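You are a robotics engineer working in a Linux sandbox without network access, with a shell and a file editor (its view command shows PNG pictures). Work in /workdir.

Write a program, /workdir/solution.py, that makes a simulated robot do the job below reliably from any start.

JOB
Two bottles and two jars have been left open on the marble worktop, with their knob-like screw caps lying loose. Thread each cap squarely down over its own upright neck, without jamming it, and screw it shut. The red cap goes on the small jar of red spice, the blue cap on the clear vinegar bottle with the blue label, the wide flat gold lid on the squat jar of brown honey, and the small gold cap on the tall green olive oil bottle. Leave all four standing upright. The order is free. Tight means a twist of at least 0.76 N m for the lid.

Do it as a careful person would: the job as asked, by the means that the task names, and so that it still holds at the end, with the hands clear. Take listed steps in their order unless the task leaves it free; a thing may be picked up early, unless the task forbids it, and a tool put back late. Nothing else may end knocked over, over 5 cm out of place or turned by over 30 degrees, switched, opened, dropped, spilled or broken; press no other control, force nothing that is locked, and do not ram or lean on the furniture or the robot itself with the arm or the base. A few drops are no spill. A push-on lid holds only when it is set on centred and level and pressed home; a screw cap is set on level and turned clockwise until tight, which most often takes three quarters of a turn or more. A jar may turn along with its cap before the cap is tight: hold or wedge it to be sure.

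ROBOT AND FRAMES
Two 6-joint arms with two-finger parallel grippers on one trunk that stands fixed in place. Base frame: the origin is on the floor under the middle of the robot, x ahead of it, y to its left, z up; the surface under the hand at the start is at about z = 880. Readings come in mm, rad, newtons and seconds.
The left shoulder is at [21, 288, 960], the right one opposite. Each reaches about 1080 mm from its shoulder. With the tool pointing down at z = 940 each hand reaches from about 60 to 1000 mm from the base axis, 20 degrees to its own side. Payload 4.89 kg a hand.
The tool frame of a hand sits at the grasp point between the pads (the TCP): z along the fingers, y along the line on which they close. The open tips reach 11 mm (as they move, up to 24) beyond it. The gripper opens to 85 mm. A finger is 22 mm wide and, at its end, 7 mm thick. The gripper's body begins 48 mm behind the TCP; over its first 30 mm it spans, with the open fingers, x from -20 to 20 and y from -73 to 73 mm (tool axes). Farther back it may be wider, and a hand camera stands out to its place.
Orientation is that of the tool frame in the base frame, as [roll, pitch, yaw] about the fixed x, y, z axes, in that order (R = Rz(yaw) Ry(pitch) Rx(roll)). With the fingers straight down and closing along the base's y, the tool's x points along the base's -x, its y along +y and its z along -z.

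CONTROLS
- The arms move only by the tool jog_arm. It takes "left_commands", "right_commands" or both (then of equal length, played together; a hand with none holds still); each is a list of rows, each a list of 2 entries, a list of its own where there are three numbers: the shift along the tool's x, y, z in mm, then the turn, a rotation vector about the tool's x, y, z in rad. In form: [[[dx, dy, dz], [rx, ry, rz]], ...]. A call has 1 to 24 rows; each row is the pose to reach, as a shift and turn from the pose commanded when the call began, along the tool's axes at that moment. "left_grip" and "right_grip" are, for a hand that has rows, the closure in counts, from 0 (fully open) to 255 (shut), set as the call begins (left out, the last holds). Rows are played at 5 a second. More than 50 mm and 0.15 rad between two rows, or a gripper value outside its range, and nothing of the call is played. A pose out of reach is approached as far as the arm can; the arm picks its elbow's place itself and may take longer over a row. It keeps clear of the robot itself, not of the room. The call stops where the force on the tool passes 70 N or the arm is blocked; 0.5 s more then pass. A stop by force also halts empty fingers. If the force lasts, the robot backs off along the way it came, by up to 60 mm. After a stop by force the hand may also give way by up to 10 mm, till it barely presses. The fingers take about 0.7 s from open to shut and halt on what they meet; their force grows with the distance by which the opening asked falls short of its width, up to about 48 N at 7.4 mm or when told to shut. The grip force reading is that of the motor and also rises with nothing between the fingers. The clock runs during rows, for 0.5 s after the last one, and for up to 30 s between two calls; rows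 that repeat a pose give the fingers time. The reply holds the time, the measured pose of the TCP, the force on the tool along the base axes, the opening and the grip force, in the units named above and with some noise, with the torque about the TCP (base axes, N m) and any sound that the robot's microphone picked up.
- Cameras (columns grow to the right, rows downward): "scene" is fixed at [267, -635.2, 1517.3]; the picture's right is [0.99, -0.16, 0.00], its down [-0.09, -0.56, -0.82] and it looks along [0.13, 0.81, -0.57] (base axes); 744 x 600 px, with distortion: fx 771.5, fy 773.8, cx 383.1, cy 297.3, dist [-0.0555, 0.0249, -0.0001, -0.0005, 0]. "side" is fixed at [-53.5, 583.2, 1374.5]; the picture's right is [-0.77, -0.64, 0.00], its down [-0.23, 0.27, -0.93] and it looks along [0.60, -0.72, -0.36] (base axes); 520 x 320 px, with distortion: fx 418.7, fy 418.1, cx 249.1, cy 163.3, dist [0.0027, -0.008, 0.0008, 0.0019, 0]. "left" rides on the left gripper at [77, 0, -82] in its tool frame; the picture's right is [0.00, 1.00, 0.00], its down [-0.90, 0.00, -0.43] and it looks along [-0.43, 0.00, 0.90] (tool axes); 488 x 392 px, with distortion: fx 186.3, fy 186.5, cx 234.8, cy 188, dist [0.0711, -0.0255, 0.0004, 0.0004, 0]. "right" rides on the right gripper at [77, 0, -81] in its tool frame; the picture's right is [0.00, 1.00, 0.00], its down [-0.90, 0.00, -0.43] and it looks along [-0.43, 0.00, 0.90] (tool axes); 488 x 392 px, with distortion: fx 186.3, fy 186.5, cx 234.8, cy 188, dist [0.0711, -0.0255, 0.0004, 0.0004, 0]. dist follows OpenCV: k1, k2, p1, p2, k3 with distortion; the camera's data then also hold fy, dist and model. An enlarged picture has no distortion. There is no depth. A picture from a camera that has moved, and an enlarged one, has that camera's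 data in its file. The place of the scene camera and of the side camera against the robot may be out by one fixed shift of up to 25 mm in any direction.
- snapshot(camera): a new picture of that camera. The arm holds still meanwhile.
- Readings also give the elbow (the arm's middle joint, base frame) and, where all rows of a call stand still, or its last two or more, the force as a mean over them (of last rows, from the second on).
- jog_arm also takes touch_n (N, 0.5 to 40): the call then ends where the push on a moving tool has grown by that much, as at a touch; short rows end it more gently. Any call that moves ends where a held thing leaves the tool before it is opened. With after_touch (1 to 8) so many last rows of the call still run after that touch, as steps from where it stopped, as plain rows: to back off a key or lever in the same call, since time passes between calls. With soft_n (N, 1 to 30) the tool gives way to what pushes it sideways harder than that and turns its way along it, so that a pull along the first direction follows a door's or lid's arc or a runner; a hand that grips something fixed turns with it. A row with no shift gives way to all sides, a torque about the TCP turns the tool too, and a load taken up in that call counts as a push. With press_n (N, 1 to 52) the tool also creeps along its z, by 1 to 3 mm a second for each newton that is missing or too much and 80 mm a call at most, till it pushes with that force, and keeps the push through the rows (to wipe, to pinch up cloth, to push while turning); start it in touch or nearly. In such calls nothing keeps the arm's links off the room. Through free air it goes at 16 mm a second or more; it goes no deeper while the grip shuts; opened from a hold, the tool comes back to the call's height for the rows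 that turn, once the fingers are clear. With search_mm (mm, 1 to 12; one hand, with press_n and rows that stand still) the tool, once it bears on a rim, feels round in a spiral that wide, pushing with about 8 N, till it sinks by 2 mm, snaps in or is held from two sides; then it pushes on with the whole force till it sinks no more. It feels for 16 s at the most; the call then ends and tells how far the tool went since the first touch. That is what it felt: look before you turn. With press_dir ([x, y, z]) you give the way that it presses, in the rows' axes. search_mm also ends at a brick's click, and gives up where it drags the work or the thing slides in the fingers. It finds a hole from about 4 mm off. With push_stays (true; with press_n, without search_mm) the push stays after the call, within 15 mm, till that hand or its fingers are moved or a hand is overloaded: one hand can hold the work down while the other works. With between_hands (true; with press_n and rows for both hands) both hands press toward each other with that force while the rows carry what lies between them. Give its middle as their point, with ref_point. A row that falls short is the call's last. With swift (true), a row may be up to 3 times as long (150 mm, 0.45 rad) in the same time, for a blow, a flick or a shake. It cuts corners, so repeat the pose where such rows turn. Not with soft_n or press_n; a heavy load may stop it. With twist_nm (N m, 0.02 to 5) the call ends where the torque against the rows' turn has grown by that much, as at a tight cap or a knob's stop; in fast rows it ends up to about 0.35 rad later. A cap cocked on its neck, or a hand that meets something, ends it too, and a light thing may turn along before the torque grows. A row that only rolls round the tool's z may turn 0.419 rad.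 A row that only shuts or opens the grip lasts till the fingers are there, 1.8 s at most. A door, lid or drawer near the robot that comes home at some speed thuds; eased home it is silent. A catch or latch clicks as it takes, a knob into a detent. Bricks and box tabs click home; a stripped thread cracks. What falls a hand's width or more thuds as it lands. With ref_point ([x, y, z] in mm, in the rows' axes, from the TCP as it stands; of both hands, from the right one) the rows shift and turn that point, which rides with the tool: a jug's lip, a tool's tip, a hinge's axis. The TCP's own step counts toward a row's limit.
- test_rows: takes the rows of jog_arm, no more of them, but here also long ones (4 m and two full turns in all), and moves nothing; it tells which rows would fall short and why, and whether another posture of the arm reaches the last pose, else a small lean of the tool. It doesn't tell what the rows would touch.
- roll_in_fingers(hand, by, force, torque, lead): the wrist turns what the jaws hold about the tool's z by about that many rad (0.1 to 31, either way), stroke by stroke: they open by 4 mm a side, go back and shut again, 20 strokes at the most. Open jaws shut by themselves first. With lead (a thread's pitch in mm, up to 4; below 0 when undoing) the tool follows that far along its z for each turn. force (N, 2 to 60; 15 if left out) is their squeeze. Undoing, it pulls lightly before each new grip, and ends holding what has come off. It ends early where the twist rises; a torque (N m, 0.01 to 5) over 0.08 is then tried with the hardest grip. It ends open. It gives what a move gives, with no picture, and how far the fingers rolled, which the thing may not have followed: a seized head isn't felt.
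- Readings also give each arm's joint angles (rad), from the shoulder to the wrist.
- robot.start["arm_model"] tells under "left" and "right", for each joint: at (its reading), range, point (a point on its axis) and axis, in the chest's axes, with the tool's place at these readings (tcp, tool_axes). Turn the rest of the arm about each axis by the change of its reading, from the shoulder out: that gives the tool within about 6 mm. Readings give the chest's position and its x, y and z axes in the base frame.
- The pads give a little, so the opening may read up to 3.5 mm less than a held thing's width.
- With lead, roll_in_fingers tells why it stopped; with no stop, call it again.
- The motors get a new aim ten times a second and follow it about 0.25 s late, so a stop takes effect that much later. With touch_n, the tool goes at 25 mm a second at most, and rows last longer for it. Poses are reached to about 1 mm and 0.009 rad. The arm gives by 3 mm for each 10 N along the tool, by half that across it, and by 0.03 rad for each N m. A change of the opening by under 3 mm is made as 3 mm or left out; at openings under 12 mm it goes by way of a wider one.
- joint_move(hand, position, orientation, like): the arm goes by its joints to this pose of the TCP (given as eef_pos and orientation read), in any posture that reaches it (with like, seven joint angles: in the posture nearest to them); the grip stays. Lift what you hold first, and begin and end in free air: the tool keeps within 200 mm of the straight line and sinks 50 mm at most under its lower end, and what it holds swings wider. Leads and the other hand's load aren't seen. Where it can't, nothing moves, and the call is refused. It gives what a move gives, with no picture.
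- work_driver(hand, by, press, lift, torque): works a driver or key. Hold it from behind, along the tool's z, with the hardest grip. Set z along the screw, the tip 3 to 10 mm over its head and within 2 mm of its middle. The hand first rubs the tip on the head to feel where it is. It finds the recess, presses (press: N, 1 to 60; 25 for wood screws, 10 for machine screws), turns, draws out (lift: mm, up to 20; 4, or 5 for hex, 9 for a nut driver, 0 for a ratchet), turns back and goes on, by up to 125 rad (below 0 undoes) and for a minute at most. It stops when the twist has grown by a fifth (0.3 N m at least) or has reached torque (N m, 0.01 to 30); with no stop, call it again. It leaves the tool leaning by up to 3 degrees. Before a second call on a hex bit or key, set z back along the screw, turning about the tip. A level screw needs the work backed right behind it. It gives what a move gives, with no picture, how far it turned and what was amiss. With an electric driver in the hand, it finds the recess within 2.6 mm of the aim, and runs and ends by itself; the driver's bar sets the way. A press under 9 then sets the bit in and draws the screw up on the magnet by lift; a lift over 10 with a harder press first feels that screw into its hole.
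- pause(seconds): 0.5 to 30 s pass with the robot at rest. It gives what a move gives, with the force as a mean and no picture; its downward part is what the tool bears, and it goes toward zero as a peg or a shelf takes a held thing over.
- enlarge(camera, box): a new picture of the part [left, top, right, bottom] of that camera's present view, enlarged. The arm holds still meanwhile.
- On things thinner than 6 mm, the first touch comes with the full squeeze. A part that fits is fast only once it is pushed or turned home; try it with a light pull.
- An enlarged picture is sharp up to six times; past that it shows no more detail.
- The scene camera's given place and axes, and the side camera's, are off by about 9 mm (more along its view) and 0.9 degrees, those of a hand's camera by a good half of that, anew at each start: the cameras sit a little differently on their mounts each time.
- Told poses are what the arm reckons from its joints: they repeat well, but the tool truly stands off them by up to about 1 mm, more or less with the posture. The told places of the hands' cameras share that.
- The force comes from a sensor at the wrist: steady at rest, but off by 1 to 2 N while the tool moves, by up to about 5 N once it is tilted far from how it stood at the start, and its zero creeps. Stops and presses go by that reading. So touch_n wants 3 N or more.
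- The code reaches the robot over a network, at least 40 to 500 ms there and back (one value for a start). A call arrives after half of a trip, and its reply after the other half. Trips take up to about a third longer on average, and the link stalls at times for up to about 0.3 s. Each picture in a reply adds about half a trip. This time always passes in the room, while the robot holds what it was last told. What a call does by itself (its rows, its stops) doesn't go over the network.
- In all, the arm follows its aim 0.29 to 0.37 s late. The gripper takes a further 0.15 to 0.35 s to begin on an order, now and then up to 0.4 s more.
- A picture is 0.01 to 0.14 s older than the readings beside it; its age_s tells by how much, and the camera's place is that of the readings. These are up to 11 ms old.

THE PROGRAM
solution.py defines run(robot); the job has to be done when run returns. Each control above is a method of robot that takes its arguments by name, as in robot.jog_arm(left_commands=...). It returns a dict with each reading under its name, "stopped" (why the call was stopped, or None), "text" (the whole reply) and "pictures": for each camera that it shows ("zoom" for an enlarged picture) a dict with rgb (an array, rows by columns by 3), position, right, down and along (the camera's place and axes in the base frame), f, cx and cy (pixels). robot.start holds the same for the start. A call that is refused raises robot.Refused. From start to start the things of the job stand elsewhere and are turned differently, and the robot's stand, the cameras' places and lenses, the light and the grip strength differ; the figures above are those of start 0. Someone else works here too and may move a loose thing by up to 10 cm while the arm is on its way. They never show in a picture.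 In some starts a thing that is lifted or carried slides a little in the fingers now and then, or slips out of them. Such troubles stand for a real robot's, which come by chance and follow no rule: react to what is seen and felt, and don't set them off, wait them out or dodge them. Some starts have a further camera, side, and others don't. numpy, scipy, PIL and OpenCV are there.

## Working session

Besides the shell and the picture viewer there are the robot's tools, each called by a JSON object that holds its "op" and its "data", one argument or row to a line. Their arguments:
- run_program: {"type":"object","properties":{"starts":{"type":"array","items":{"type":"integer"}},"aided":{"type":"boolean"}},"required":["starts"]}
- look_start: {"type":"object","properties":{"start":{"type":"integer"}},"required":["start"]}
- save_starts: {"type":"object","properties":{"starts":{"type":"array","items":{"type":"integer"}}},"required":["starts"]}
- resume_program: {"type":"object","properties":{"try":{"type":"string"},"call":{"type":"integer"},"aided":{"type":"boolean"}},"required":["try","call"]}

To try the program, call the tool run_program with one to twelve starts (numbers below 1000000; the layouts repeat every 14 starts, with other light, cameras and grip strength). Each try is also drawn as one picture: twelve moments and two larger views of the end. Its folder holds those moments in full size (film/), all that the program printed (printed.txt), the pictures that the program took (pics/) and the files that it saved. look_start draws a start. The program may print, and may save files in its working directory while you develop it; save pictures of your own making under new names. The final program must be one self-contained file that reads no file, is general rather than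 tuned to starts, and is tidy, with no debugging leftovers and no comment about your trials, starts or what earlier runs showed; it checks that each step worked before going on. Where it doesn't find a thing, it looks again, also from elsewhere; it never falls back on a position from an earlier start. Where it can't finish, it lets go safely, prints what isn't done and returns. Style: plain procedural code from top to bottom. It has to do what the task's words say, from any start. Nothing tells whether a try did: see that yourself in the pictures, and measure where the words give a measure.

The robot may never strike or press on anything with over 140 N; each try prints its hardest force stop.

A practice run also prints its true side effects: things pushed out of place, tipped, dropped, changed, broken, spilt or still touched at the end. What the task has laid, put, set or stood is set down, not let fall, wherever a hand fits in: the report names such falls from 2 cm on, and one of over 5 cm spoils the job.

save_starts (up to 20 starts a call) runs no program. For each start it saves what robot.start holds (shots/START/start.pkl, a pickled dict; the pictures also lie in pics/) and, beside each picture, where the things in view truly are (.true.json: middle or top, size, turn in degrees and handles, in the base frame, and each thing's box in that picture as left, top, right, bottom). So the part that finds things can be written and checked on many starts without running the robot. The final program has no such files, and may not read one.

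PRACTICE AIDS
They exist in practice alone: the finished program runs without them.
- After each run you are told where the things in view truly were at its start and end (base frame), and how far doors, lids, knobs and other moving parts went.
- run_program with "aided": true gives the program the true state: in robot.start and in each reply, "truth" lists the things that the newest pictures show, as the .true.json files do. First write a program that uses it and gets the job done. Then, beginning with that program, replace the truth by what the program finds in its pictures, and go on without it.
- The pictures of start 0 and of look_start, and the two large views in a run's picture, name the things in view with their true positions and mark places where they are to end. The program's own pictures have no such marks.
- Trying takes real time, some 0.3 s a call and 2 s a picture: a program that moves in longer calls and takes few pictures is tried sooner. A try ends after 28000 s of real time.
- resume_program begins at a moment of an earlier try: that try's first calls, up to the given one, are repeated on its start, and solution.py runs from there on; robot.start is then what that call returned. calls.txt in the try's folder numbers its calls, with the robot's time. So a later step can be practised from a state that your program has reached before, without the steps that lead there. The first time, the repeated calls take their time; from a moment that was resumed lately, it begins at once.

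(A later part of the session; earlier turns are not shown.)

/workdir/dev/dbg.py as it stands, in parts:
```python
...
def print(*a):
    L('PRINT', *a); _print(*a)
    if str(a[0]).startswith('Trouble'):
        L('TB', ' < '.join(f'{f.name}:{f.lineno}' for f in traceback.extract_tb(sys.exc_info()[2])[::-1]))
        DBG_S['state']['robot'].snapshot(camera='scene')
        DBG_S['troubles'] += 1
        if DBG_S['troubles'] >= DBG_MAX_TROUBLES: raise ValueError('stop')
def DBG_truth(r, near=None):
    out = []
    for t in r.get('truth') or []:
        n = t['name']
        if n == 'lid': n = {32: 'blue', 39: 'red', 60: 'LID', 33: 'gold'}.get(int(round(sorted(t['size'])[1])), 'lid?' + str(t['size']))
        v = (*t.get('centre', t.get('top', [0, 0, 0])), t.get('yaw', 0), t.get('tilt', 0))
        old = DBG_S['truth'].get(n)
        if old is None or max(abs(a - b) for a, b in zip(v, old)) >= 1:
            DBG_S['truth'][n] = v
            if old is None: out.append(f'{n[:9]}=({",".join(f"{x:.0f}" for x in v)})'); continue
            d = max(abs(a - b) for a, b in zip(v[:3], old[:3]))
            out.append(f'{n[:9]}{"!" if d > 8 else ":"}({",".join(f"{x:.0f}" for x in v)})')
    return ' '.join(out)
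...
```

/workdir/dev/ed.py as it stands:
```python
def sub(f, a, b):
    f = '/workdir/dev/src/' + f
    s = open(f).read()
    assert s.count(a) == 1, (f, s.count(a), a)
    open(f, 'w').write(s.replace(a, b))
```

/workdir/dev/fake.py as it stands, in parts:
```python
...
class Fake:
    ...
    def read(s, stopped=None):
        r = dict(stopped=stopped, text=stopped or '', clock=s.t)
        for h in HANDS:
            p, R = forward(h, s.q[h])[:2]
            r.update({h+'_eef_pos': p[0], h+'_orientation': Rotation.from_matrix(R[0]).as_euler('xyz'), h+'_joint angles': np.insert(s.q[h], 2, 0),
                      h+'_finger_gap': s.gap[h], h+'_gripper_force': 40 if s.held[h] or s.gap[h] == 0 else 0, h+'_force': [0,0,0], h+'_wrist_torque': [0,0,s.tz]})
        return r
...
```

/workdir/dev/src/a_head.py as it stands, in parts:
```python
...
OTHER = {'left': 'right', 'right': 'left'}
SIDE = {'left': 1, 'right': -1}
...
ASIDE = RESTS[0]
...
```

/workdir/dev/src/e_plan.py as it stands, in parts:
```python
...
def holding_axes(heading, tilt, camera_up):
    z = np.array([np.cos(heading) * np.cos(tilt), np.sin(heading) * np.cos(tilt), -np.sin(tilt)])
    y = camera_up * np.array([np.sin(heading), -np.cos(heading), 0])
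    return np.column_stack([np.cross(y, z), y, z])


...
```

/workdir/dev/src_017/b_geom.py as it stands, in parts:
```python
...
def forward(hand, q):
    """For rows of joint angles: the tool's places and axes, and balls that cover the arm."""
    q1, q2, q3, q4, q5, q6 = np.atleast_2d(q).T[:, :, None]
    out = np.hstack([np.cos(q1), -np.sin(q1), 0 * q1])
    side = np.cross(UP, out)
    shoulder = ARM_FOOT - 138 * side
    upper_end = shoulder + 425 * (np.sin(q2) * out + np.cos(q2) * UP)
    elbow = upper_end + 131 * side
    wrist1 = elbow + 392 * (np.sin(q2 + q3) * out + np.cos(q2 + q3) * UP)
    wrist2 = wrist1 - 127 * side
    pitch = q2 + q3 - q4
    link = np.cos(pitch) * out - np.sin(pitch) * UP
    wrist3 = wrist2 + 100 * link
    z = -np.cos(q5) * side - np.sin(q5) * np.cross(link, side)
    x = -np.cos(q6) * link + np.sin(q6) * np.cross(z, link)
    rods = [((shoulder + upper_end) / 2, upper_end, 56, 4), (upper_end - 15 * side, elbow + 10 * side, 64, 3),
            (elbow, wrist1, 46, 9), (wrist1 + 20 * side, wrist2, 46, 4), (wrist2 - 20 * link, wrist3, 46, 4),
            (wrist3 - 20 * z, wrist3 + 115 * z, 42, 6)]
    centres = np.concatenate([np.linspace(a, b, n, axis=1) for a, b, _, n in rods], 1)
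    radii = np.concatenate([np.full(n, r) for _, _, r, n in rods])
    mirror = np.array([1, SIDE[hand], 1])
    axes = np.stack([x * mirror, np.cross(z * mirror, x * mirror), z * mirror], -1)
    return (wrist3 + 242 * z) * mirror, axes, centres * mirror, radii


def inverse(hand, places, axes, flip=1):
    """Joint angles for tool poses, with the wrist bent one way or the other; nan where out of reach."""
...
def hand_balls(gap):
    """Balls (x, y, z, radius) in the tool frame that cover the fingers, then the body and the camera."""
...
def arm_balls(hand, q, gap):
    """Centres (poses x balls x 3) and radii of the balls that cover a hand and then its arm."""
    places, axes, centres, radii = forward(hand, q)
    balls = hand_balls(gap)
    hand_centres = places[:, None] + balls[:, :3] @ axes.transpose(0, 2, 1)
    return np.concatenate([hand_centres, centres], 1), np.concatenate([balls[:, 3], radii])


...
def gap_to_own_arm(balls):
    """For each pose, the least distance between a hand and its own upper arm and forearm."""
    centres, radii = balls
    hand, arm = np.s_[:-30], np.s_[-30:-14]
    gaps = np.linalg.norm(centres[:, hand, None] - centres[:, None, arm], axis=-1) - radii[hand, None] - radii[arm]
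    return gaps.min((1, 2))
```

```bash
cd /workdir/dev && sed -i "s/        if n == 'lid': n =/        if n == 'egg': continue\n        if n == 'lid': n =/" dbg.py && sed -i -E 's/egg[!=:]\([-0-9,]*\) ?//g' ../runs/018_*/log.txt && python3 - <<'E'
exec(open('t6.py').read().split("if __name__")[0])
import re
def info(h,q):
    c,r=arm_balls(h,q,85); c=c[0]*[1,SIDE[h],1]
    w=c[-14:]; rw=r[-14:]
    foot=np.hypot(w[:,0]-60,w[:,1]-420)
    mast=np.hypot(w[:,0]+70,w[:,1])
    arm=c[-30:]; 
    up=(np.linalg.norm(w[:,None]-arm[None,:4],axis=-1)-rw[:,None]-56).min()
    return f"q={q} wrist1={w[0]} w2={w[4]} w3={w[8]} foot {foot.min():.0f} up {up:.0f} own {gap_to_own_arm((c[None],r))[0]:.0f} elbow {arm[3]}"
print('refused')
for h,p,az,t in (('right',(340.5,-218.5,1025.1),10,8),('left',(414.1,170.3,976.5),-37,4),('right',(320.9,-219.2,1050.8),10,4)):
    print(info(h,inverse(h,np.array(p),holding_axes(np.radians(az),np.radians(t),1),-1)[0]))
print('accepted')
rows=[]
for f in sorted(glob.glob('../runs/018_*/log.txt')):
    P=None
    for l in open(f):
        m=re.match(r'PLAN (.*) (left|right): \d+ az(-?\d+) t(\d+) u(-?\d) h(\d+) n\d+ w\S+ \[(.*)\]',l)
        if m: P=m; continue
        m=re.match(r"C \d+ \S+ \S*hold_vessel/glide \{'touch_n': 7\}.*?([LR])\[(.*?)\]",l)
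        if m and 'out of reach' not in l:
            h=OTHER[P[2]]; last=(h,np.array(eval(m[2])),holding_axes(np.radians(int(P[3])),np.radians(int(P[4])),int(P[5])),np.sign(float(P[7].split()[4])))
        if re.match(r"C \d+ \S+ \S*hold_vessel/sight/picture",l):
            rows.append((inverse(*last)[0],last[0]))
rows.sort(key=lambda r:-r[0][2])
for q,h in rows[:22]: print(info(h,q))
E
```

```text
refused
q=[ 0.36 -0.64  2.58  0.23 -1.75  0.03] wrist1=[ 169.48  392.73 1157.77] w2=[ 120.39  254.14 1177.57] w3=[  84.99  263.55 1061.56] foot 113 up 118 own 107 elbow [-224.9   379.68 1301.87]
q=[-0.2  -0.33  2.66  0.65 -0.73 -0.08] wrist1=[ 202.75  461.78 1092.83] w2=[ 233.6   318.04 1112.72] w3=[205.37 327.59 994.78] foot 149 up 122 own 190 elbow [ -46.6   257.97 1362.56]
q=[ 0.44 -0.72  2.58  0.22 -1.83  0.02] wrist1=[ 152.14  391.13 1167.42] w2=[  91.01  257.44 1187.37] w3=[  63.51  264.58 1069.08] foot 97 up 117 own 99 elbow [-251.97  413.93 1279.85]
accepted
q=[ 0.82 -0.14  2.62  0.81 -2.39  0.07] wrist1=[ 192.29  297.38 1071.26] w2=[  86.24  195.56 1091.16] w3=[ 57.94 204.5  973.18] foot 180 up 125 own 31 elbow [ -82.38  370.28 1380.62]
q=[ 1.2   0.01  2.61  0.94 -2.42  0.08] wrist1=[ 144.74  239.56 1045.53] w2=[   8.65  183.92 1065.42] w3=[-14.7  202.49 947.48] foot 199 up 125 own 28 elbow [ -67.42  366.92 1384.99]
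q=[ 0.72 -0.11  2.61  0.74 -2.28  0.12] wrist1=[ 210.94  305.28 1070.18] w2=[ 116.93  192.2  1089.84] w3=[ 80.55 206.7  974.66] foot 190 up 130 own 41 elbow [ -67.02  347.75 1382.27]
q=[ 0.72 -0.11  2.6   0.74 -2.28  0.12] wrist1=[ 211.66  305.28 1070.29] w2=[ 117.93  191.97 1089.95] w3=[ 81.55 206.4  974.76] foot 190 up 130 own 42 elbow [ -66.45  347.1  1382.33]
q=[ 0.73 -0.11  2.6   0.74 -2.29  0.12] wrist1=[ 211.44  302.04 1069.85] w2=[ 116.23  189.98 1089.5 ] w3=[ 79.85 204.8  974.36] foot 192 up 131 own 40 elbow [ -65.35  346.95 1382.64]
q=[ 0.58 -0.07  2.57  0.78 -1.98  0.06] wrist1=[ 238.6   317.31 1069.43] w2=[ 159.95  193.08 1089.19] w3=[125.29 206.55 973.36] foot 206 up 136 own 81 elbow [ -39.71  320.52 1384.06]
q=[ 0.61 -0.07  2.57  0.78 -1.83  0.04] wrist1=[ 236.25  312.39 1070.04] w2=[ 154.26  190.35 1089.83] w3=[121.5  207.04 973.86] foot 206 up 136 own 98 elbow [ -42.59  323.37 1384.04]
q=[ 0.61 -0.07  2.56  0.78 -1.83  0.04] wrist1=[ 236.95  311.89 1070.24] w2=[ 154.96  189.85 1090.03] w3=[122.2  206.54 974.06] foot 207 up 136 own 98 elbow [ -42.05  323.   1384.08]
q=[ 0.61 -0.07  2.56  0.78 -1.83  0.04] wrist1=[ 236.98  311.58 1070.24] w2=[ 154.85  189.63 1090.03] w3=[122.1  206.34 974.06] foot 208 up 136 own 98 elbow [ -41.99  323.   1384.1 ]
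q=[ 0.62 -0.06  2.56  0.78 -1.84  0.04] wrist1=[ 236.91  310.24 1070.53] w2=[ 154.12  188.74 1090.32] w3=[121.4  205.54 974.36] foot 208 up 137 own 98 elbow [ -42.3   323.4  1384.11]
q=[ 0.89 -0.06  2.56  0.77 -2.11  0.08] wrist1=[ 201.6   265.14 1069.86] w2=[  89.21  170.33 1089.6 ] w3=[ 58.4  192.24 973.96] foot 210 up 138 own 64 elbow [ -62.9   352.56 1384.28]
q=[ 0.73 -0.01  2.52  0.77 -2.12  0.09] wrist1=[ 239.28  277.6  1070.14] w2=[ 143.9   165.7  1089.87] w3=[109.79 182.15 974.26] foot 229 up 146 own 63 elbow [ -35.54  320.29 1384.97]
q=[ 1.21  0.02  2.45  0.48 -2.57 -2.78] wrist1=[ 160.27  189.09 1076.77] w2=[  25.49  129.82 1094.97] w3=[-11.11 179.73 990.24] foot 249 up 162 own 24 elbow [ -66.06  363.13 1384.9 ]
q=[ 0.8  -0.    2.44  0.75 -2.47  0.09] wrist1=[ 246.72  248.08 1086.15] w2=[ 143.3   143.58 1106.03] w3=[114.07 151.08 988.18] foot 254 up 162 own 21 elbow [ -38.7   323.55 1385.  ]
q=[ 0.69  0.13  2.43  0.9  -2.26  0.06] wrist1=[ 276.61  256.57 1053.77] w2=[ 183.95  142.44 1073.69] w3=[155.64 149.4  955.58] foot 271 up 162 own 48 elbow [  14.51  278.3  1381.33]
q=[ 0.78  0.15  2.41  0.91 -1.82  0.02] wrist1=[ 269.07  232.54 1053.62] w2=[ 167.    126.74 1073.57] w3=[143.55 142.78 955.28] foot 281 up 166 own 100 elbow [   8.61  276.96 1380.2 ]
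q=[ 0.89  0.1   2.39  0.76 -2.11  0.08] wrist1=[ 245.34  210.67 1069.66] w2=[ 132.91  115.92 1089.39] w3=[102.1  137.84 973.76] foot 280 up 171 own 64 elbow [ -20.21  299.59 1382.77]
q=[ 0.82  0.13  2.36  0.75 -2.21  0.11] wrist1=[ 267.74  214.86 1068.16] w2=[ 162.26  112.42 1087.85] w3=[128.59 131.15 972.46] foot 292 up 178 own 51 elbow [  -3.27  285.23 1381.31]
q=[ 0.71  0.14  2.35  0.73 -2.27  0.12] wrist1=[ 295.38  235.22 1069.31] w2=[ 202.44  121.28 1088.97] w3=[166.05 135.5  973.76] foot 299 up 182 own 43 elbow [  16.27  275.7  1380.63]
q=[ 0.71  0.14  2.34  0.73 -2.28  0.12] wrist1=[ 294.85  234.02 1069.2 ] w2=[ 201.44  120.46 1088.86] w3=[165.05 134.8  973.66] foot 300 up 182 own 42 elbow [  15.96  275.62 1380.58]
q=[ 0.84  0.14  2.34  0.76 -2.06  0.07] wrist1=[ 268.69  205.13 1069.73] w2=[ 160.99  105.03 1089.48] w3=[129.8  125.94 973.76] foot 300 up 182 own 70 elbow [  -2.82  283.02 1380.67]
q=[ 0.71  0.15  2.34  0.74 -2.28  0.12] wrist1=[ 295.59  233.58 1068.3 ] w2=[ 202.24  119.97 1087.96] w3=[165.85 134.3  972.76] foot 300 up 183 own 42 elbow [  17.33  274.48 1380.33]
```

```bash
cd /workdir/dev && python3 - <<'E'
from ed import sub
sub('b_geom.py', """    rods = [((shoulder + upper_end) / 2, upper_end, 56, 4), (upper_end - 15 * side, elbow + 10 * side, 64, 3),
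            (elbow, wrist1, 46, 9), (wrist1 + 20 * side, wrist2, 46, 4), (wrist2 - 20 * link, wrist3, 46, 4),
            (wrist3 - 20 * z, wrist3 + 115 * z, 42, 6)]
""", """    rods = [(shoulder + 138 * side, shoulder, 88, 3), (shoulder, upper_end, 56, 8),
            (upper_end - 15 * side, elbow + 10 * side, 64, 3), (elbow, wrist1, 46, 9), (wrist1 + 20 * side, wrist2, 46, 4),
            (wrist2 - 20 * link, wrist3, 46, 4), (wrist3 - 20 * z, wrist3 + 115 * z, 42, 6)]
""")
sub('b_geom.py', '''    """For each pose, the least distance between a hand and its own upper arm and forearm."""
    centres, radii = balls
    hand, arm = np.s_[:-30], np.s_[-30:-14]
''', '''    """For each pose, the least distance from a hand and its last link to its own shoulder, upper arm and forearm."""
    centres, radii = balls
    hand, arm = np.r_[:len(radii) - 37, -6:0], np.r_[-37:-14]
''')
sub('b_geom.py', "centres[:, hand, None] - centres[:, None, arm], axis=-1) - radii[hand, None] - radii[arm]", "centres[:, hand, None] - centres[:, None, arm], axis=-1) - radii[hand, None] - radii[arm]")
E
python3 - <<'E'
exec(open('t6.py').read().split("if __name__")[0])
import re
own=lambda h,q: gap_to_own_arm(arm_balls(h,q,85))[0]
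print(arm_balls('left',ASIDE,85)[0].shape, len(hand_balls(85)))
for h,p,az,t in (('right',(340.5,-218.5,1025.1),10,8),('left',(414.1,170.3,976.5),-37,4),('right',(320.9,-219.2,1050.8),10,4)):
    print('refused',own(h,inverse(h,np.array(p),holding_axes(np.radians(az),np.radians(t),1),-1)[0]))
print('refused joint',own('right',[1.18,0.52,1.45,2.68,2.68,-2.33]), own('right',[1.03,0.26,1.42,2.57,2.43,-2.31]))
rows=[];legs=[]
for f in sorted(glob.glob('../runs/018_*/log.txt')):
    P=None
    for l in open(f):
        m=re.match(r'PLAN (.*) (left|right): \d+ az(-?\d+) t(\d+) u(-?\d) h(\d+) n\d+ w\S+ \[(.*)\]',l)
        if m: P=m; continue
        m=re.search(r"'hand': '(\w+)', 'like': (\[.*?\])",l)
        if m: legs.append((round(own(m[1],eval(m[2]))),m[2],'REFUSED' in l))
        m=re.match(r"C \d+ \S+ \S*hold_vessel/glide \{'touch_n': 7\}.*?([LR])\[(.*?)\]",l)
        if m and 'out of reach' not in l:
            h=OTHER[P[2]]; last=(h,np.array(eval(m[2])),holding_axes(np.radians(int(P[3])),np.radians(int(P[4])),int(P[5])),np.sign(float(P[7].split()[4])))
        if re.match(r"C \d+ \S+ \S*hold_vessel/sight/picture",l):
            q=inverse(*last)[0]; rows.append((round(own(last[0],q)),str(q)))
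print(*sorted(set(rows))[:14],sep='\n'); print(*sorted(set(legs))[:14],sep='\n'); print([l for l in legs if l[2]])
E
```

```text
(1, 101, 3) 64
refused -1.6668663949926383
refused 0.5825852857075517
refused -0.8254030108125789
refused joint 14.804182040565635 37.939155797059186
(13, '[ 1.15  0.43  1.87  0.6  -2.53  0.1 ]')
(21, '[ 0.8  -0.    2.44  0.75 -2.47  0.09]')
(24, '[ 1.21  0.02  2.45  0.48 -2.57 -2.78]')
(27, '[ 0.72 -0.11  2.6   0.74 -2.28  0.12]')
(27, '[ 0.72 -0.11  2.61  0.74 -2.28  0.12]')
(27, '[ 0.82 -0.14  2.62  0.81 -2.39  0.07]')
(28, '[ 1.2   0.01  2.61  0.94 -2.42  0.08]')
(29, '[ 0.73 -0.11  2.6   0.74 -2.29  0.12]')
(35, '[ 1.16  0.64  1.51  0.48 -2.36  0.07]')
(36, '[ 0.76  0.25  2.21  0.7  -2.32  0.13]')
(39, '[ 1.08  0.25  2.2   0.69 -2.3   0.12]')
(42, '[ 0.71  0.14  2.34  0.73 -2.28  0.12]')
(42, '[ 0.71  0.15  2.34  0.74 -2.28  0.12]')
(42, '[ 0.72  0.15  2.34  0.73 -2.28  0.12]')
(12, '[1.15, 0.22, 1.62, 0.14, -2.53, 0.1]', False)
(22, '[0.79, -0.31, 2.12, 0.13, -2.46, 0.09]', False)
(24, '[1.21, -0.34, 1.96, -0.38, -2.57, -2.78]', False)
(27, '[1.2, -0.46, 2.2, 0.07, -2.42, 0.08]', False)
(31, '[0.82, -0.51, 2.23, 0.05, -2.39, 0.07]', False)
(34, '[1.16, 0.48, 1.26, 0.07, -2.37, 0.07]', False)
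(36, '[0.76, -0.07, 1.89, 0.06, -2.32, 0.13]', False)
(39, '[1.08, -0.06, 1.88, 0.06, -2.3, 0.12]', False)
(40, '[0.73, -0.48, 2.18, -0.07, -2.29, 0.12]', False)
(42, '[0.71, -0.19, 1.99, 0.05, -2.28, 0.12]', False)
(42, '[0.72, -0.19, 1.99, 0.05, -2.28, 0.12]', False)
(42, '[0.72, -0.49, 2.18, -0.07, -2.28, 0.12]', False)
(43, '[0.71, -0.2, 2.0, 0.05, -2.27, 0.12]', False)
(48, '[0.69, -0.26, 2.08, 0.16, -2.26, 0.06]', False)
[]
```

```bash
cd /workdir/runs && python3 - <<'E'
import re,glob
for f in sorted(glob.glob('018_*/log.txt')):
    out=[]
    for l in open(f):
        if not l.startswith('C '): continue
        m=re.findall(r'([A-Za-z ]+)!\((.*?)\)',l)
        who=l.split()[3]
        for n,v in m:
            n=n.strip()
            if n in('blue','red','gold','LID') and re.search('pick_cap/rise|hold_vessel|seat_cap|take_cap|withdraw|put_cap|survey',who) and float(v.split(',')[2])>900: continue
            out.append(f"{l.split()[1]} {who} {n} {v}")
    print(f,out)
E
grep -h -o "\[['\"].*" 018_*/log.txt | sed -E 's/-?[0-9]+(\.[0-9]+)?/N/g' | sort | uniq -c | sort -rn | cut -c1-260
```

```text
018_start14/log.txt ['304 make_room/glide olive oil 509,223,1031,-110,0', '304 make_room/glide gold 509,223,1169,145,0']
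018_start15/log.txt ['46 trim_mount/sight/travel peeled ga 801,-436,893,172,0', '47 trim_mount/sight/picture peeled ga 784,-463,893,84,0', '47 trim_mount/sight/picture peeled ga 801,-436,893,172,0', '70 hold_vessel/glide peeled ga 784,-463,893,84,0']
018_start18/log.txt ['198 put_cap_down/set_down/glide blue 370,-171,889,176,0']
018_start19/log.txt ['50 trim_mount/sight/travel peeled ga 751,-386,893,172,0', '51 trim_mount/sight/settle/glide peeled ga 734,-413,893,84,0', '51 trim_mount/sight/settle/glide peeled ga 751,-386,893,172,0', '52 trim_mount/sight/picture peeled ga 734,-413,893,84,0', '52 trim_mount/sight/picture peeled ga 751,-386,893,172,0', '168 screw_down/regrip/grip red 438,-90,978,64,0']
018_start20/log.txt []
018_start21/log.txt []
018_start22/log.txt ['177 put_cap_down/set_down/glide red 320,-60,889,114,0', '336 put_cap_down/set_down/glide red 321,-57,889,106,1']
018_start23/log.txt []
018_start24/log.txt ['95 put_cap_down/set_down/glide blue 320,-151,890,86,0', '394 make_room/glide olive oil 444,226,1031,-175,0', '394 make_room/glide gold 444,226,1168,114,0']
018_start25/log.txt ['201 put_cap_down/set_down/glide blue 321,-240,889,-141,1', '410 put_cap_down/set_down/glide blue 318,-238,889,-173,1']
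018_start26/log.txt []
018_start27/log.txt []
    456 ['head pan, tilt: [N, N]']
     41 ['stopped in row N (right hand): the torque grew by the amount asked; the commanded pose is now the measured one']
     31 ['stopped in row N (left hand): the torque grew by the amount asked; the commanded pose is now the measured one']
     27 ['taken']
      9 ["stopped in row N (right hand): the force on the tool changed by as much as was asked; the commanded pose now lies on the row's line, as far along as the tool got"]
      6 ['troubles'] >= DBG_MAX_TROUBLES: raise ValueError('stop')
      5 ['missing'])
      5 ['capped'] else close_vessel)(state, plan)
      5 ["stopped in row N (left hand): the force on the tool changed by as much as was asked; the commanded pose now lies on the row's line, as far along as the tool got"]
      4 ['width'])
      4 ['head pan, tilt: [N, N]', 'stopped in row N (right hand): the torque grew by the amount asked; the commanded pose is now the measured one']
      3 ['head pan, tilt: [N, N]', 'stopped in row N (left hand): the torque grew by the amount asked; the commanded pose is now the measured one']
      2 ['the right tool went since the first touch: [N, N, N]', 'stopped in row N (right hand): it sank and bears again, or is held from two sides; the commanded pose is now the measured one']
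      2 ['the left tool went since the first touch: [N, N, N]']
      2 ["right hand out of reach, approached as far as the arm can: row N (row N: the arm would meet the robot's body; short by N mm and N rad)"]
      2 ["left hand out of reach, approached as far as the arm can: row N (row N: the arm would meet the robot's body; short by N mm and N rad)"]
      1 ['cap']} does not sit squarely")
```

```bash
cd /workdir/runs && sed -i -E "s/ ?\['head pan, tilt: \[[-0-9., ]*\]'\]//; s/'head pan, tilt: \[[-0-9., ]*\]', //; s/the torque grew by the amount asked; the commanded pose is now the measured one/TWIST/" 018_*/log.txt; awk '/^C /{n=$2} n>=128 && n<=190' 018_start19/log.txt | cut -c1-230
```

```text
C 128 None survey/look_with_both/picture {'camera': 'left'}  
C 129 None survey/look_with_both/picture {'camera': 'right'}  
C 130 236.9 survey/look_with_both {'left_grip': 0, 'right_grip': 0}  L[479.7, 40.3, 1290.0] y-3.14 F[0.0, 0.4, 0.2] T0.0 g84.7/0 R[479.3, -409.8, 1290.7] y3.14 F[-0.1, 0.3, -0.1] T0.0 g85.1/0 
C 131 None survey/look_with_both/picture {'camera': 'left'}  
C 132 None survey/look_with_both/picture {'camera': 'right'}  
FIND vinegar bottle [ 442.1 -306.8] 0.63@442,-307 0.63@442,-307 0.20@423,-225 0.18@426,-164
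FIND spice jar [438.1 -90.5] 0.54@438,-90 0.21@334,-33 0.49@438,-89 0.54@438,-90
FIND oil bottle [494.6 224. ] 0.49@495,224 0.38@495,225 0.11@494,179 0.16@521,252
FIND honey jar [424.9 115.1] 0.60@425,115 0.17@523,-601 0.60@425,115 0.29@562,-566
FIND red cap [319.8 -11.5] 0.86@320,-12 0.19@442,-68 0.25@651,-298 0.30@588,-298
FIND gold lid [330.2  98.4] 0.75@330,98 0.32@323,220 0.57@333,99 0.24@329,113
FIND small gold cap [329.9 218.4] 0.77@330,218 0.07@338,83 0.13@579,-594 0.26@333,223
PLAN spice jar left: 78 az20 t8 u1 h56 n21 w-0.75 [ 0.62 -0.44  2.15 -0.   -1.84  0.04]
C 133 242.4 rest/travel   (l F0 g85) R[386.4, -541.4, 1329.7] y3.14 F[0.3, 0.5, 0.1] T0.01 g85.1/0  
C 134 245.4 pick_cap/sight/travel   L[392.4, -36.3, 977.5] y2.88 F[0.0, 0.2, 0.7] T0.0 g84.7/0 (r F0 g85) 
C 135 None pick_cap/sight/picture {'camera': 'left'}  
SIGHT [320.7 -10.5] [0.9 1. ] 0.6
C 136 248.2 pick_cap/come_down/travel {'left_grip': 89}  L[320.4, -10.3, 941.0] y2.88 F[0.2, -0.4, 0.5] T0.01 g56.0/0 (r F0 g85) 
C 137 251.5 pick_cap/come_down/glide {'touch_n': 5}  L[320.4, -10.5, 906.5] y2.88 F[0.4, -0.2, 0.8] T0.0 g56.0/0 (r F0 g85) 
C 138 253.8 pick_cap/shut_on/grip {'left_grip': 255}  L[320.4, -10.5, 906.6] y2.88 F[0.4, 0.2, 1.0] T0.0 g38.8/35 (r F0 g85) 
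C 139 255.2 pick_cap/rise/glide   L[320.4, -10.3, 950.3] y2.88 F[0.2, -0.2, -0.1] T-0.01 g38.8/35 (r F0 g85) red!(320,-10,933,90,0) 
C 140 259.7 hold_vessel/rest/travel   L[386.9, 542.3, 1329.0] y3.14 F[0.1, -0.3, 0.3] T0.0 g38.8/34 (r F1 g85) red!(386,542,1312,105,0) 
C 141 261.4 hold_vessel/swing {'hand': 'right', 'like': [-0.49, -0.3, 1.46, 0.83, 0.93, -0.6]}  (l F1 g39) R[425.2, -300.7, 1307.0] y3.12 F[1.1, 1.4, 0.8] T0.14 g85.1/0 
C 142 263.1 hold_vessel/swing {'hand': 'right', 'like': [-0.24, -0.33, 1.62, 0.64, 0.29, -0.45]}  (l F1 g39) R[412.8, -128.4, 1356.5] y3.04 F[1.0, 2.8, 0.1] T0.16 g85.1/0  
C 143 264.7 hold_vessel/swing {'hand': 'right', 'like': [-0.0, -0.36, 1.77, 0.46, -0.29, -0.32]}  (l F1 g39) R[411.5, -55.2, 1383.5] y3.03 F[0.5, 2.3, -0.8] T0.09 g85.1/0  
C 144 266.3 hold_vessel/swing {'hand': 'right', 'like': [0.2, -0.39, 1.89, 0.31, -0.81, -0.2]}  (l F1 g39) R[419.6, -37.7, 1349.7] y3.06 F[0.7, 2.0, -0.5] T0.06 g85.1/0  
C 145 267.8 hold_vessel/swing {'hand': 'right', 'like': [0.41, -0.41, 2.02, 0.15, -1.32, -0.08]}  (l F1 g39) R[409.0, -56.6, 1261.0] y3.03 F[0.7, 0.7, -1.4] T0.12 g85.1/0  
C 146 269.4 hold_vessel/swing {'hand': 'right', 'like': [0.62, -0.44, 2.15, -0.0, -1.84, 0.04]}  (l F1 g39) R[365.1, -117.4, 1156.6] y0.35 F[0.8, 0.0, -1.5] T0.17 g85.1/0 red:(387,542,1312,105,0) 
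C 147 270.7 hold_vessel/grip {'right_grip': 54}  (l F1 g39) R[365.1, -117.3, 1156.7] y0.35 F[0.8, 0.1, -1.3] T0.15 g67.3/0 
C 148 272.9 hold_vessel/glide   (l F1 g39) R[365.3, -116.9, 1047.9] y0.35 F[0.8, -0.2, -1.1] T0.18 g67.3/0 red:(386,542,1312,105,0) 
C 149 277.9 hold_vessel/glide {'touch_n': 7}  (l F1 g39) R[365.4, -116.7, 947.4] y0.35 F[1.0, 0.1, -1.5] T0.15 g67.3/0 red:(387,542,1312,105,0) 
C 150 279.2 hold_vessel/glide {'touch_n': 7}  (l F0 g39) R[365.2, -116.8, 937.9] y0.36 F[1.0, -0.4, -1.4] T0.21 g67.3/0 red:(386,542,1312,105,0) 
C 151 283.9 hold_vessel/sight/travel   L[432.8, -166.5, 1058.1] y1.57 F[0.8, 0.2, 0.7] T0.0 g38.4/35 (r F2 g67) red!(432,-166,1047,12,1) 
C 152 285.0 hold_vessel/sight/settle/glide   L[432.8, -167.3, 1059.1] y1.57 F[0.5, 0.5, 0.4] T0.0 g38.4/35 (r F2 g67) red:(433,-167,1048,12,1) 
C 153 286.2 hold_vessel/sight/settle/glide   L[433.8, -166.3, 1059.2] y1.57 F[0.2, 0.0, 0.4] T-0.01 g38.4/35 (r F2 g67) red:(434,-166,1048,12,1) 
C 154 287.4 hold_vessel/sight/settle/glide   L[433.0, -167.7, 1058.0] y1.57 F[0.5, 0.3, 0.6] T0.0 g38.4/35 (r F2 g67) red:(433,-167,1047,12,1) 
C 155 None hold_vessel/sight/picture {'camera': 'left'}  
SIGHT [438.5 -89.7] [0.5 0.8] 0.8
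C 156 288.7 hold_vessel/settle/glide   (l F1 g38) R[365.1, -116.3, 938.1] y0.35 F[0.9, -0.5, -1.8] T0.23 g67.3/0 
C 157 293.1 hold_vessel/glide {'touch_n': 6}  (l F1 g38) R[428.1, -93.3, 937.4] y0.35 F[0.5, 0.0, -2.0] T0.14 g67.3/0 
C 158 294.6 hold_vessel/grip {'right_grip': 113}  (l F1 g38) R[428.1, -93.3, 937.5] y0.34 F[0.5, -0.1, -2.0] T0.15 g47.1/0 
C 159 296.7 hold_vessel/shut_on/grip {'right_grip': 255}  (l F1 g38) R[428.1, -93.3, 937.6] y0.34 F[0.6, 0.0, -1.8] T0.15 g42.4/35 
C 160 298.1 seat_cap/sight/travel   L[432.9, -166.3, 1058.1] y1.57 F[0.3, 0.0, 0.6] T0.0 g38.4/35 (r F2 g42) red:(433,-166,1047,12,1) 
C 161 299.3 seat_cap/sight/settle/glide   L[433.8, -166.8, 1059.2] y1.57 F[0.5, -0.2, 0.5] T-0.01 g38.4/35 (r F2 g42) red:(434,-166,1048,12,1) 
C 162 300.5 seat_cap/sight/settle/glide   L[434.1, -165.7, 1058.1] y1.57 F[-0.1, -0.5, 0.6] T0.0 g38.4/35 (r F2 g42) red:(434,-165,1047,12,1) 
C 163 301.6 seat_cap/sight/settle/glide   L[433.0, -165.8, 1058.9] y1.57 F[0.0, 0.1, 0.0] T-0.01 g38.4/35 (r F2 g42) red:(433,-165,1048,12,1) 
C 164 None seat_cap/sight/picture {'camera': 'left'}  
SIGHT [439.1 -90.1] [ 0.5 -0.5] 0.8
C 165 304.6 seat_cap/travel   L[439.0, -90.1, 1044.3] y2.49 F[-0.1, -0.6, 0.9] T0.0 g38.4/35 (r F2 g42) red!(439,-90,1033,65,1) 
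C 166 306.4 seat_cap/glide   L[439.1, -90.3, 1013.9] y2.49 F[0.3, -0.3, 1.3] T0.01 g38.4/34 (r F2 g42) red!(439,-90,1003,65,1) 
C 167 310.3 seat_cap/press {'press_n': 6}  L[439.3, -90.0, 998.3] y2.49 F[0.4, -0.4, 1.2] T-0.01 g38.4/35 (r F2 g42) red!(439,-90,987,65,1) 
C 168 311.7 screw_down/regrip/grip {'left_grip': 102}  L[439.3, -90.0, 998.3] y2.49 F[0.4, 0.0, 1.1] T0.0 g51.1/0 (r F2 g42) red!(438,-90,978,64,0) 
C 169 315.1 screw_down/regrip   L[438.4, -90.3, 993.9] y-2.39 F[0.1, -0.1, 0.5] T0.0 g51.1/0 (r F2 g42) 
C 170 316.3 screw_down/regrip/settle/glide   L[439.5, -90.1, 993.9] y-2.39 F[-0.1, 0.0, 0.9] T0.01 g51.1/0 (r F2 g42) 
C 171 318.5 screw_down/regrip/shut_on/grip {'left_grip': 255}  L[439.3, -89.9, 993.9] y-2.39 F[0.1, -0.3, 0.7] T0.01 g38.8/35 (r F2 g42) red:(439,-90,978,64,0) 
C 172 320.1 screw_down/press {'press_n': 6}  L[439.3, -89.9, 993.9] y-2.39 F[-0.3, 0.5, 5.3] T0.0 g38.8/35 (r F2 g42) 
C 173 324.9 screw_down/twist {'twist_nm': 0.15, 'press_n': 6}  L[438.8, -90.4, 992.2] y1.09 F[-0.3, 0.5, 5.5] T0.04 g38.8/35 (r F2 g42) red:(439,-90,976,-96,0) 
C 174 326.6 screw_down/regrip/grip {'left_grip': 102}  L[438.8, -90.4, 992.2] y1.09 F[0.3, -0.2, 1.0] T0.0 g50.7/0 (r F2 g42) red:(438,-90,976,-96,0) 
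C 175 331.6 screw_down/regrip   L[439.6, -89.5, 993.0] y-2.54 F[0.2, 0.0, 0.9] T0.0 g50.7/0 (r F2 g42) 
C 176 332.8 screw_down/regrip   L[439.6, -89.5, 992.9] y-2.40 F[0.0, -0.3, 0.6] T0.0 g50.7/0 (r F2 g42) 
C 177 333.9 screw_down/regrip/settle/glide   L[438.5, -90.3, 992.9] y-2.39 F[0.3, 0.4, 0.3] T-0.01 g50.7/0 (r F2 g42) red:(438,-89,976,-96,0) 
C 178 335.1 screw_down/regrip/settle/glide   L[439.5, -90.3, 993.8] y-2.39 F[0.1, 0.6, 0.6] T-0.02 g50.7/0 (r F2 g42) red:(438,-90,976,-96,0) 
C 179 337.4 screw_down/regrip/shut_on/grip {'left_grip': 255}  L[439.2, -90.1, 993.9] y-2.39 F[0.0, 0.1, 0.6] T-0.01 g39.1/35 (r F2 g42) spice jar:(439,-90,930,-4,0) red:(439,-90,976,-96,0) 
C 180 338.9 screw_down/press {'press_n': 6}  L[439.2, -90.0, 993.9] y-2.39 F[-0.7, 0.7, 7.0] T-0.01 g39.1/34 (r F2 g42) 
C 181 342.2 screw_down/twist {'twist_nm': 0.15, 'press_n': 6}  L[439.0, -90.4, 993.0] y2.30 F[0.3, 0.2, 0.5] T-0.22 g39.1/35 (r F2 g42) spice jar:(438,-89,930,-4,0) red:(438,-89,975,172,0) ['stopped in row 14 (left hand): TWIST']
C 182 343.6 screw_down/regrip/grip {'left_grip': 102}  L[439.0, -90.3, 992.9] y2.32 F[0.3, -0.1, 0.3] T0.0 g51.1/0 (r F2 g42) spice jar:(439,-90,930,-4,0) red:(439,-90,975,172,0) 
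C 183 347.1 screw_down/regrip   L[439.2, -90.5, 993.8] y-2.38 F[0.2, 0.1, 0.9] T0.0 g51.1/0 (r F2 g42) 
C 184 349.2 screw_down/regrip/shut_on/grip {'left_grip': 255}  L[439.1, -90.4, 994.0] y-2.38 F[0.0, 0.2, 1.0] T0.0 g38.8/34 (r F2 g42) 
C 185 352.9 screw_down/tighten/twist {'twist_nm': 0.82}  L[439.2, -90.6, 993.9] y-2.52 F[0.2, -0.5, 0.4] T0.33 g38.8/34 (r F2 g42) spice jar:(439,-90,930,-5,0) red:(439,-90,975,164,0) 
C 186 356.7 screw_down/tighten/twist {'twist_nm': 0.49}  L[439.3, -90.6, 993.8] y-2.67 F[-0.2, -0.2, 0.6] T0.42 g38.8/34 (r F2 g42) red:(439,-90,975,156,0) 
C 187 359.4 screw_down/tighten/twist {'twist_nm': 0.4}  L[439.3, -90.9, 993.8] y-2.74 F[0.6, -0.4, 0.6] T0.17 g38.8/34 (r F2 g42) spice jar:(439,-90,930,-6,0) red:(439,-90,975,152,0) ['stopped in row 10 (left hand): TWIST']
TIGHTEN True
C 188 360.8 top_of_cap/grip {'left_grip': 102}  L[439.3, -90.9, 993.8] y-2.74 F[0.4, 0.0, 0.9] T0.0 g51.7/0 (r F2 g42) 
C 189 362.1 top_of_cap/rise/glide   L[439.2, -90.4, 1030.6] y-2.74 F[0.5, -0.3, 0.2] T-0.01 g51.7/0 (r F2 g42) 
C 190 363.9 top_of_cap/grip {'left_grip': 255}  L[439.2, -90.4, 1030.5] y-2.74 F[0.3, 0.0, 0.2] T0.0 g0.0/28 (r F2 g42) 
```

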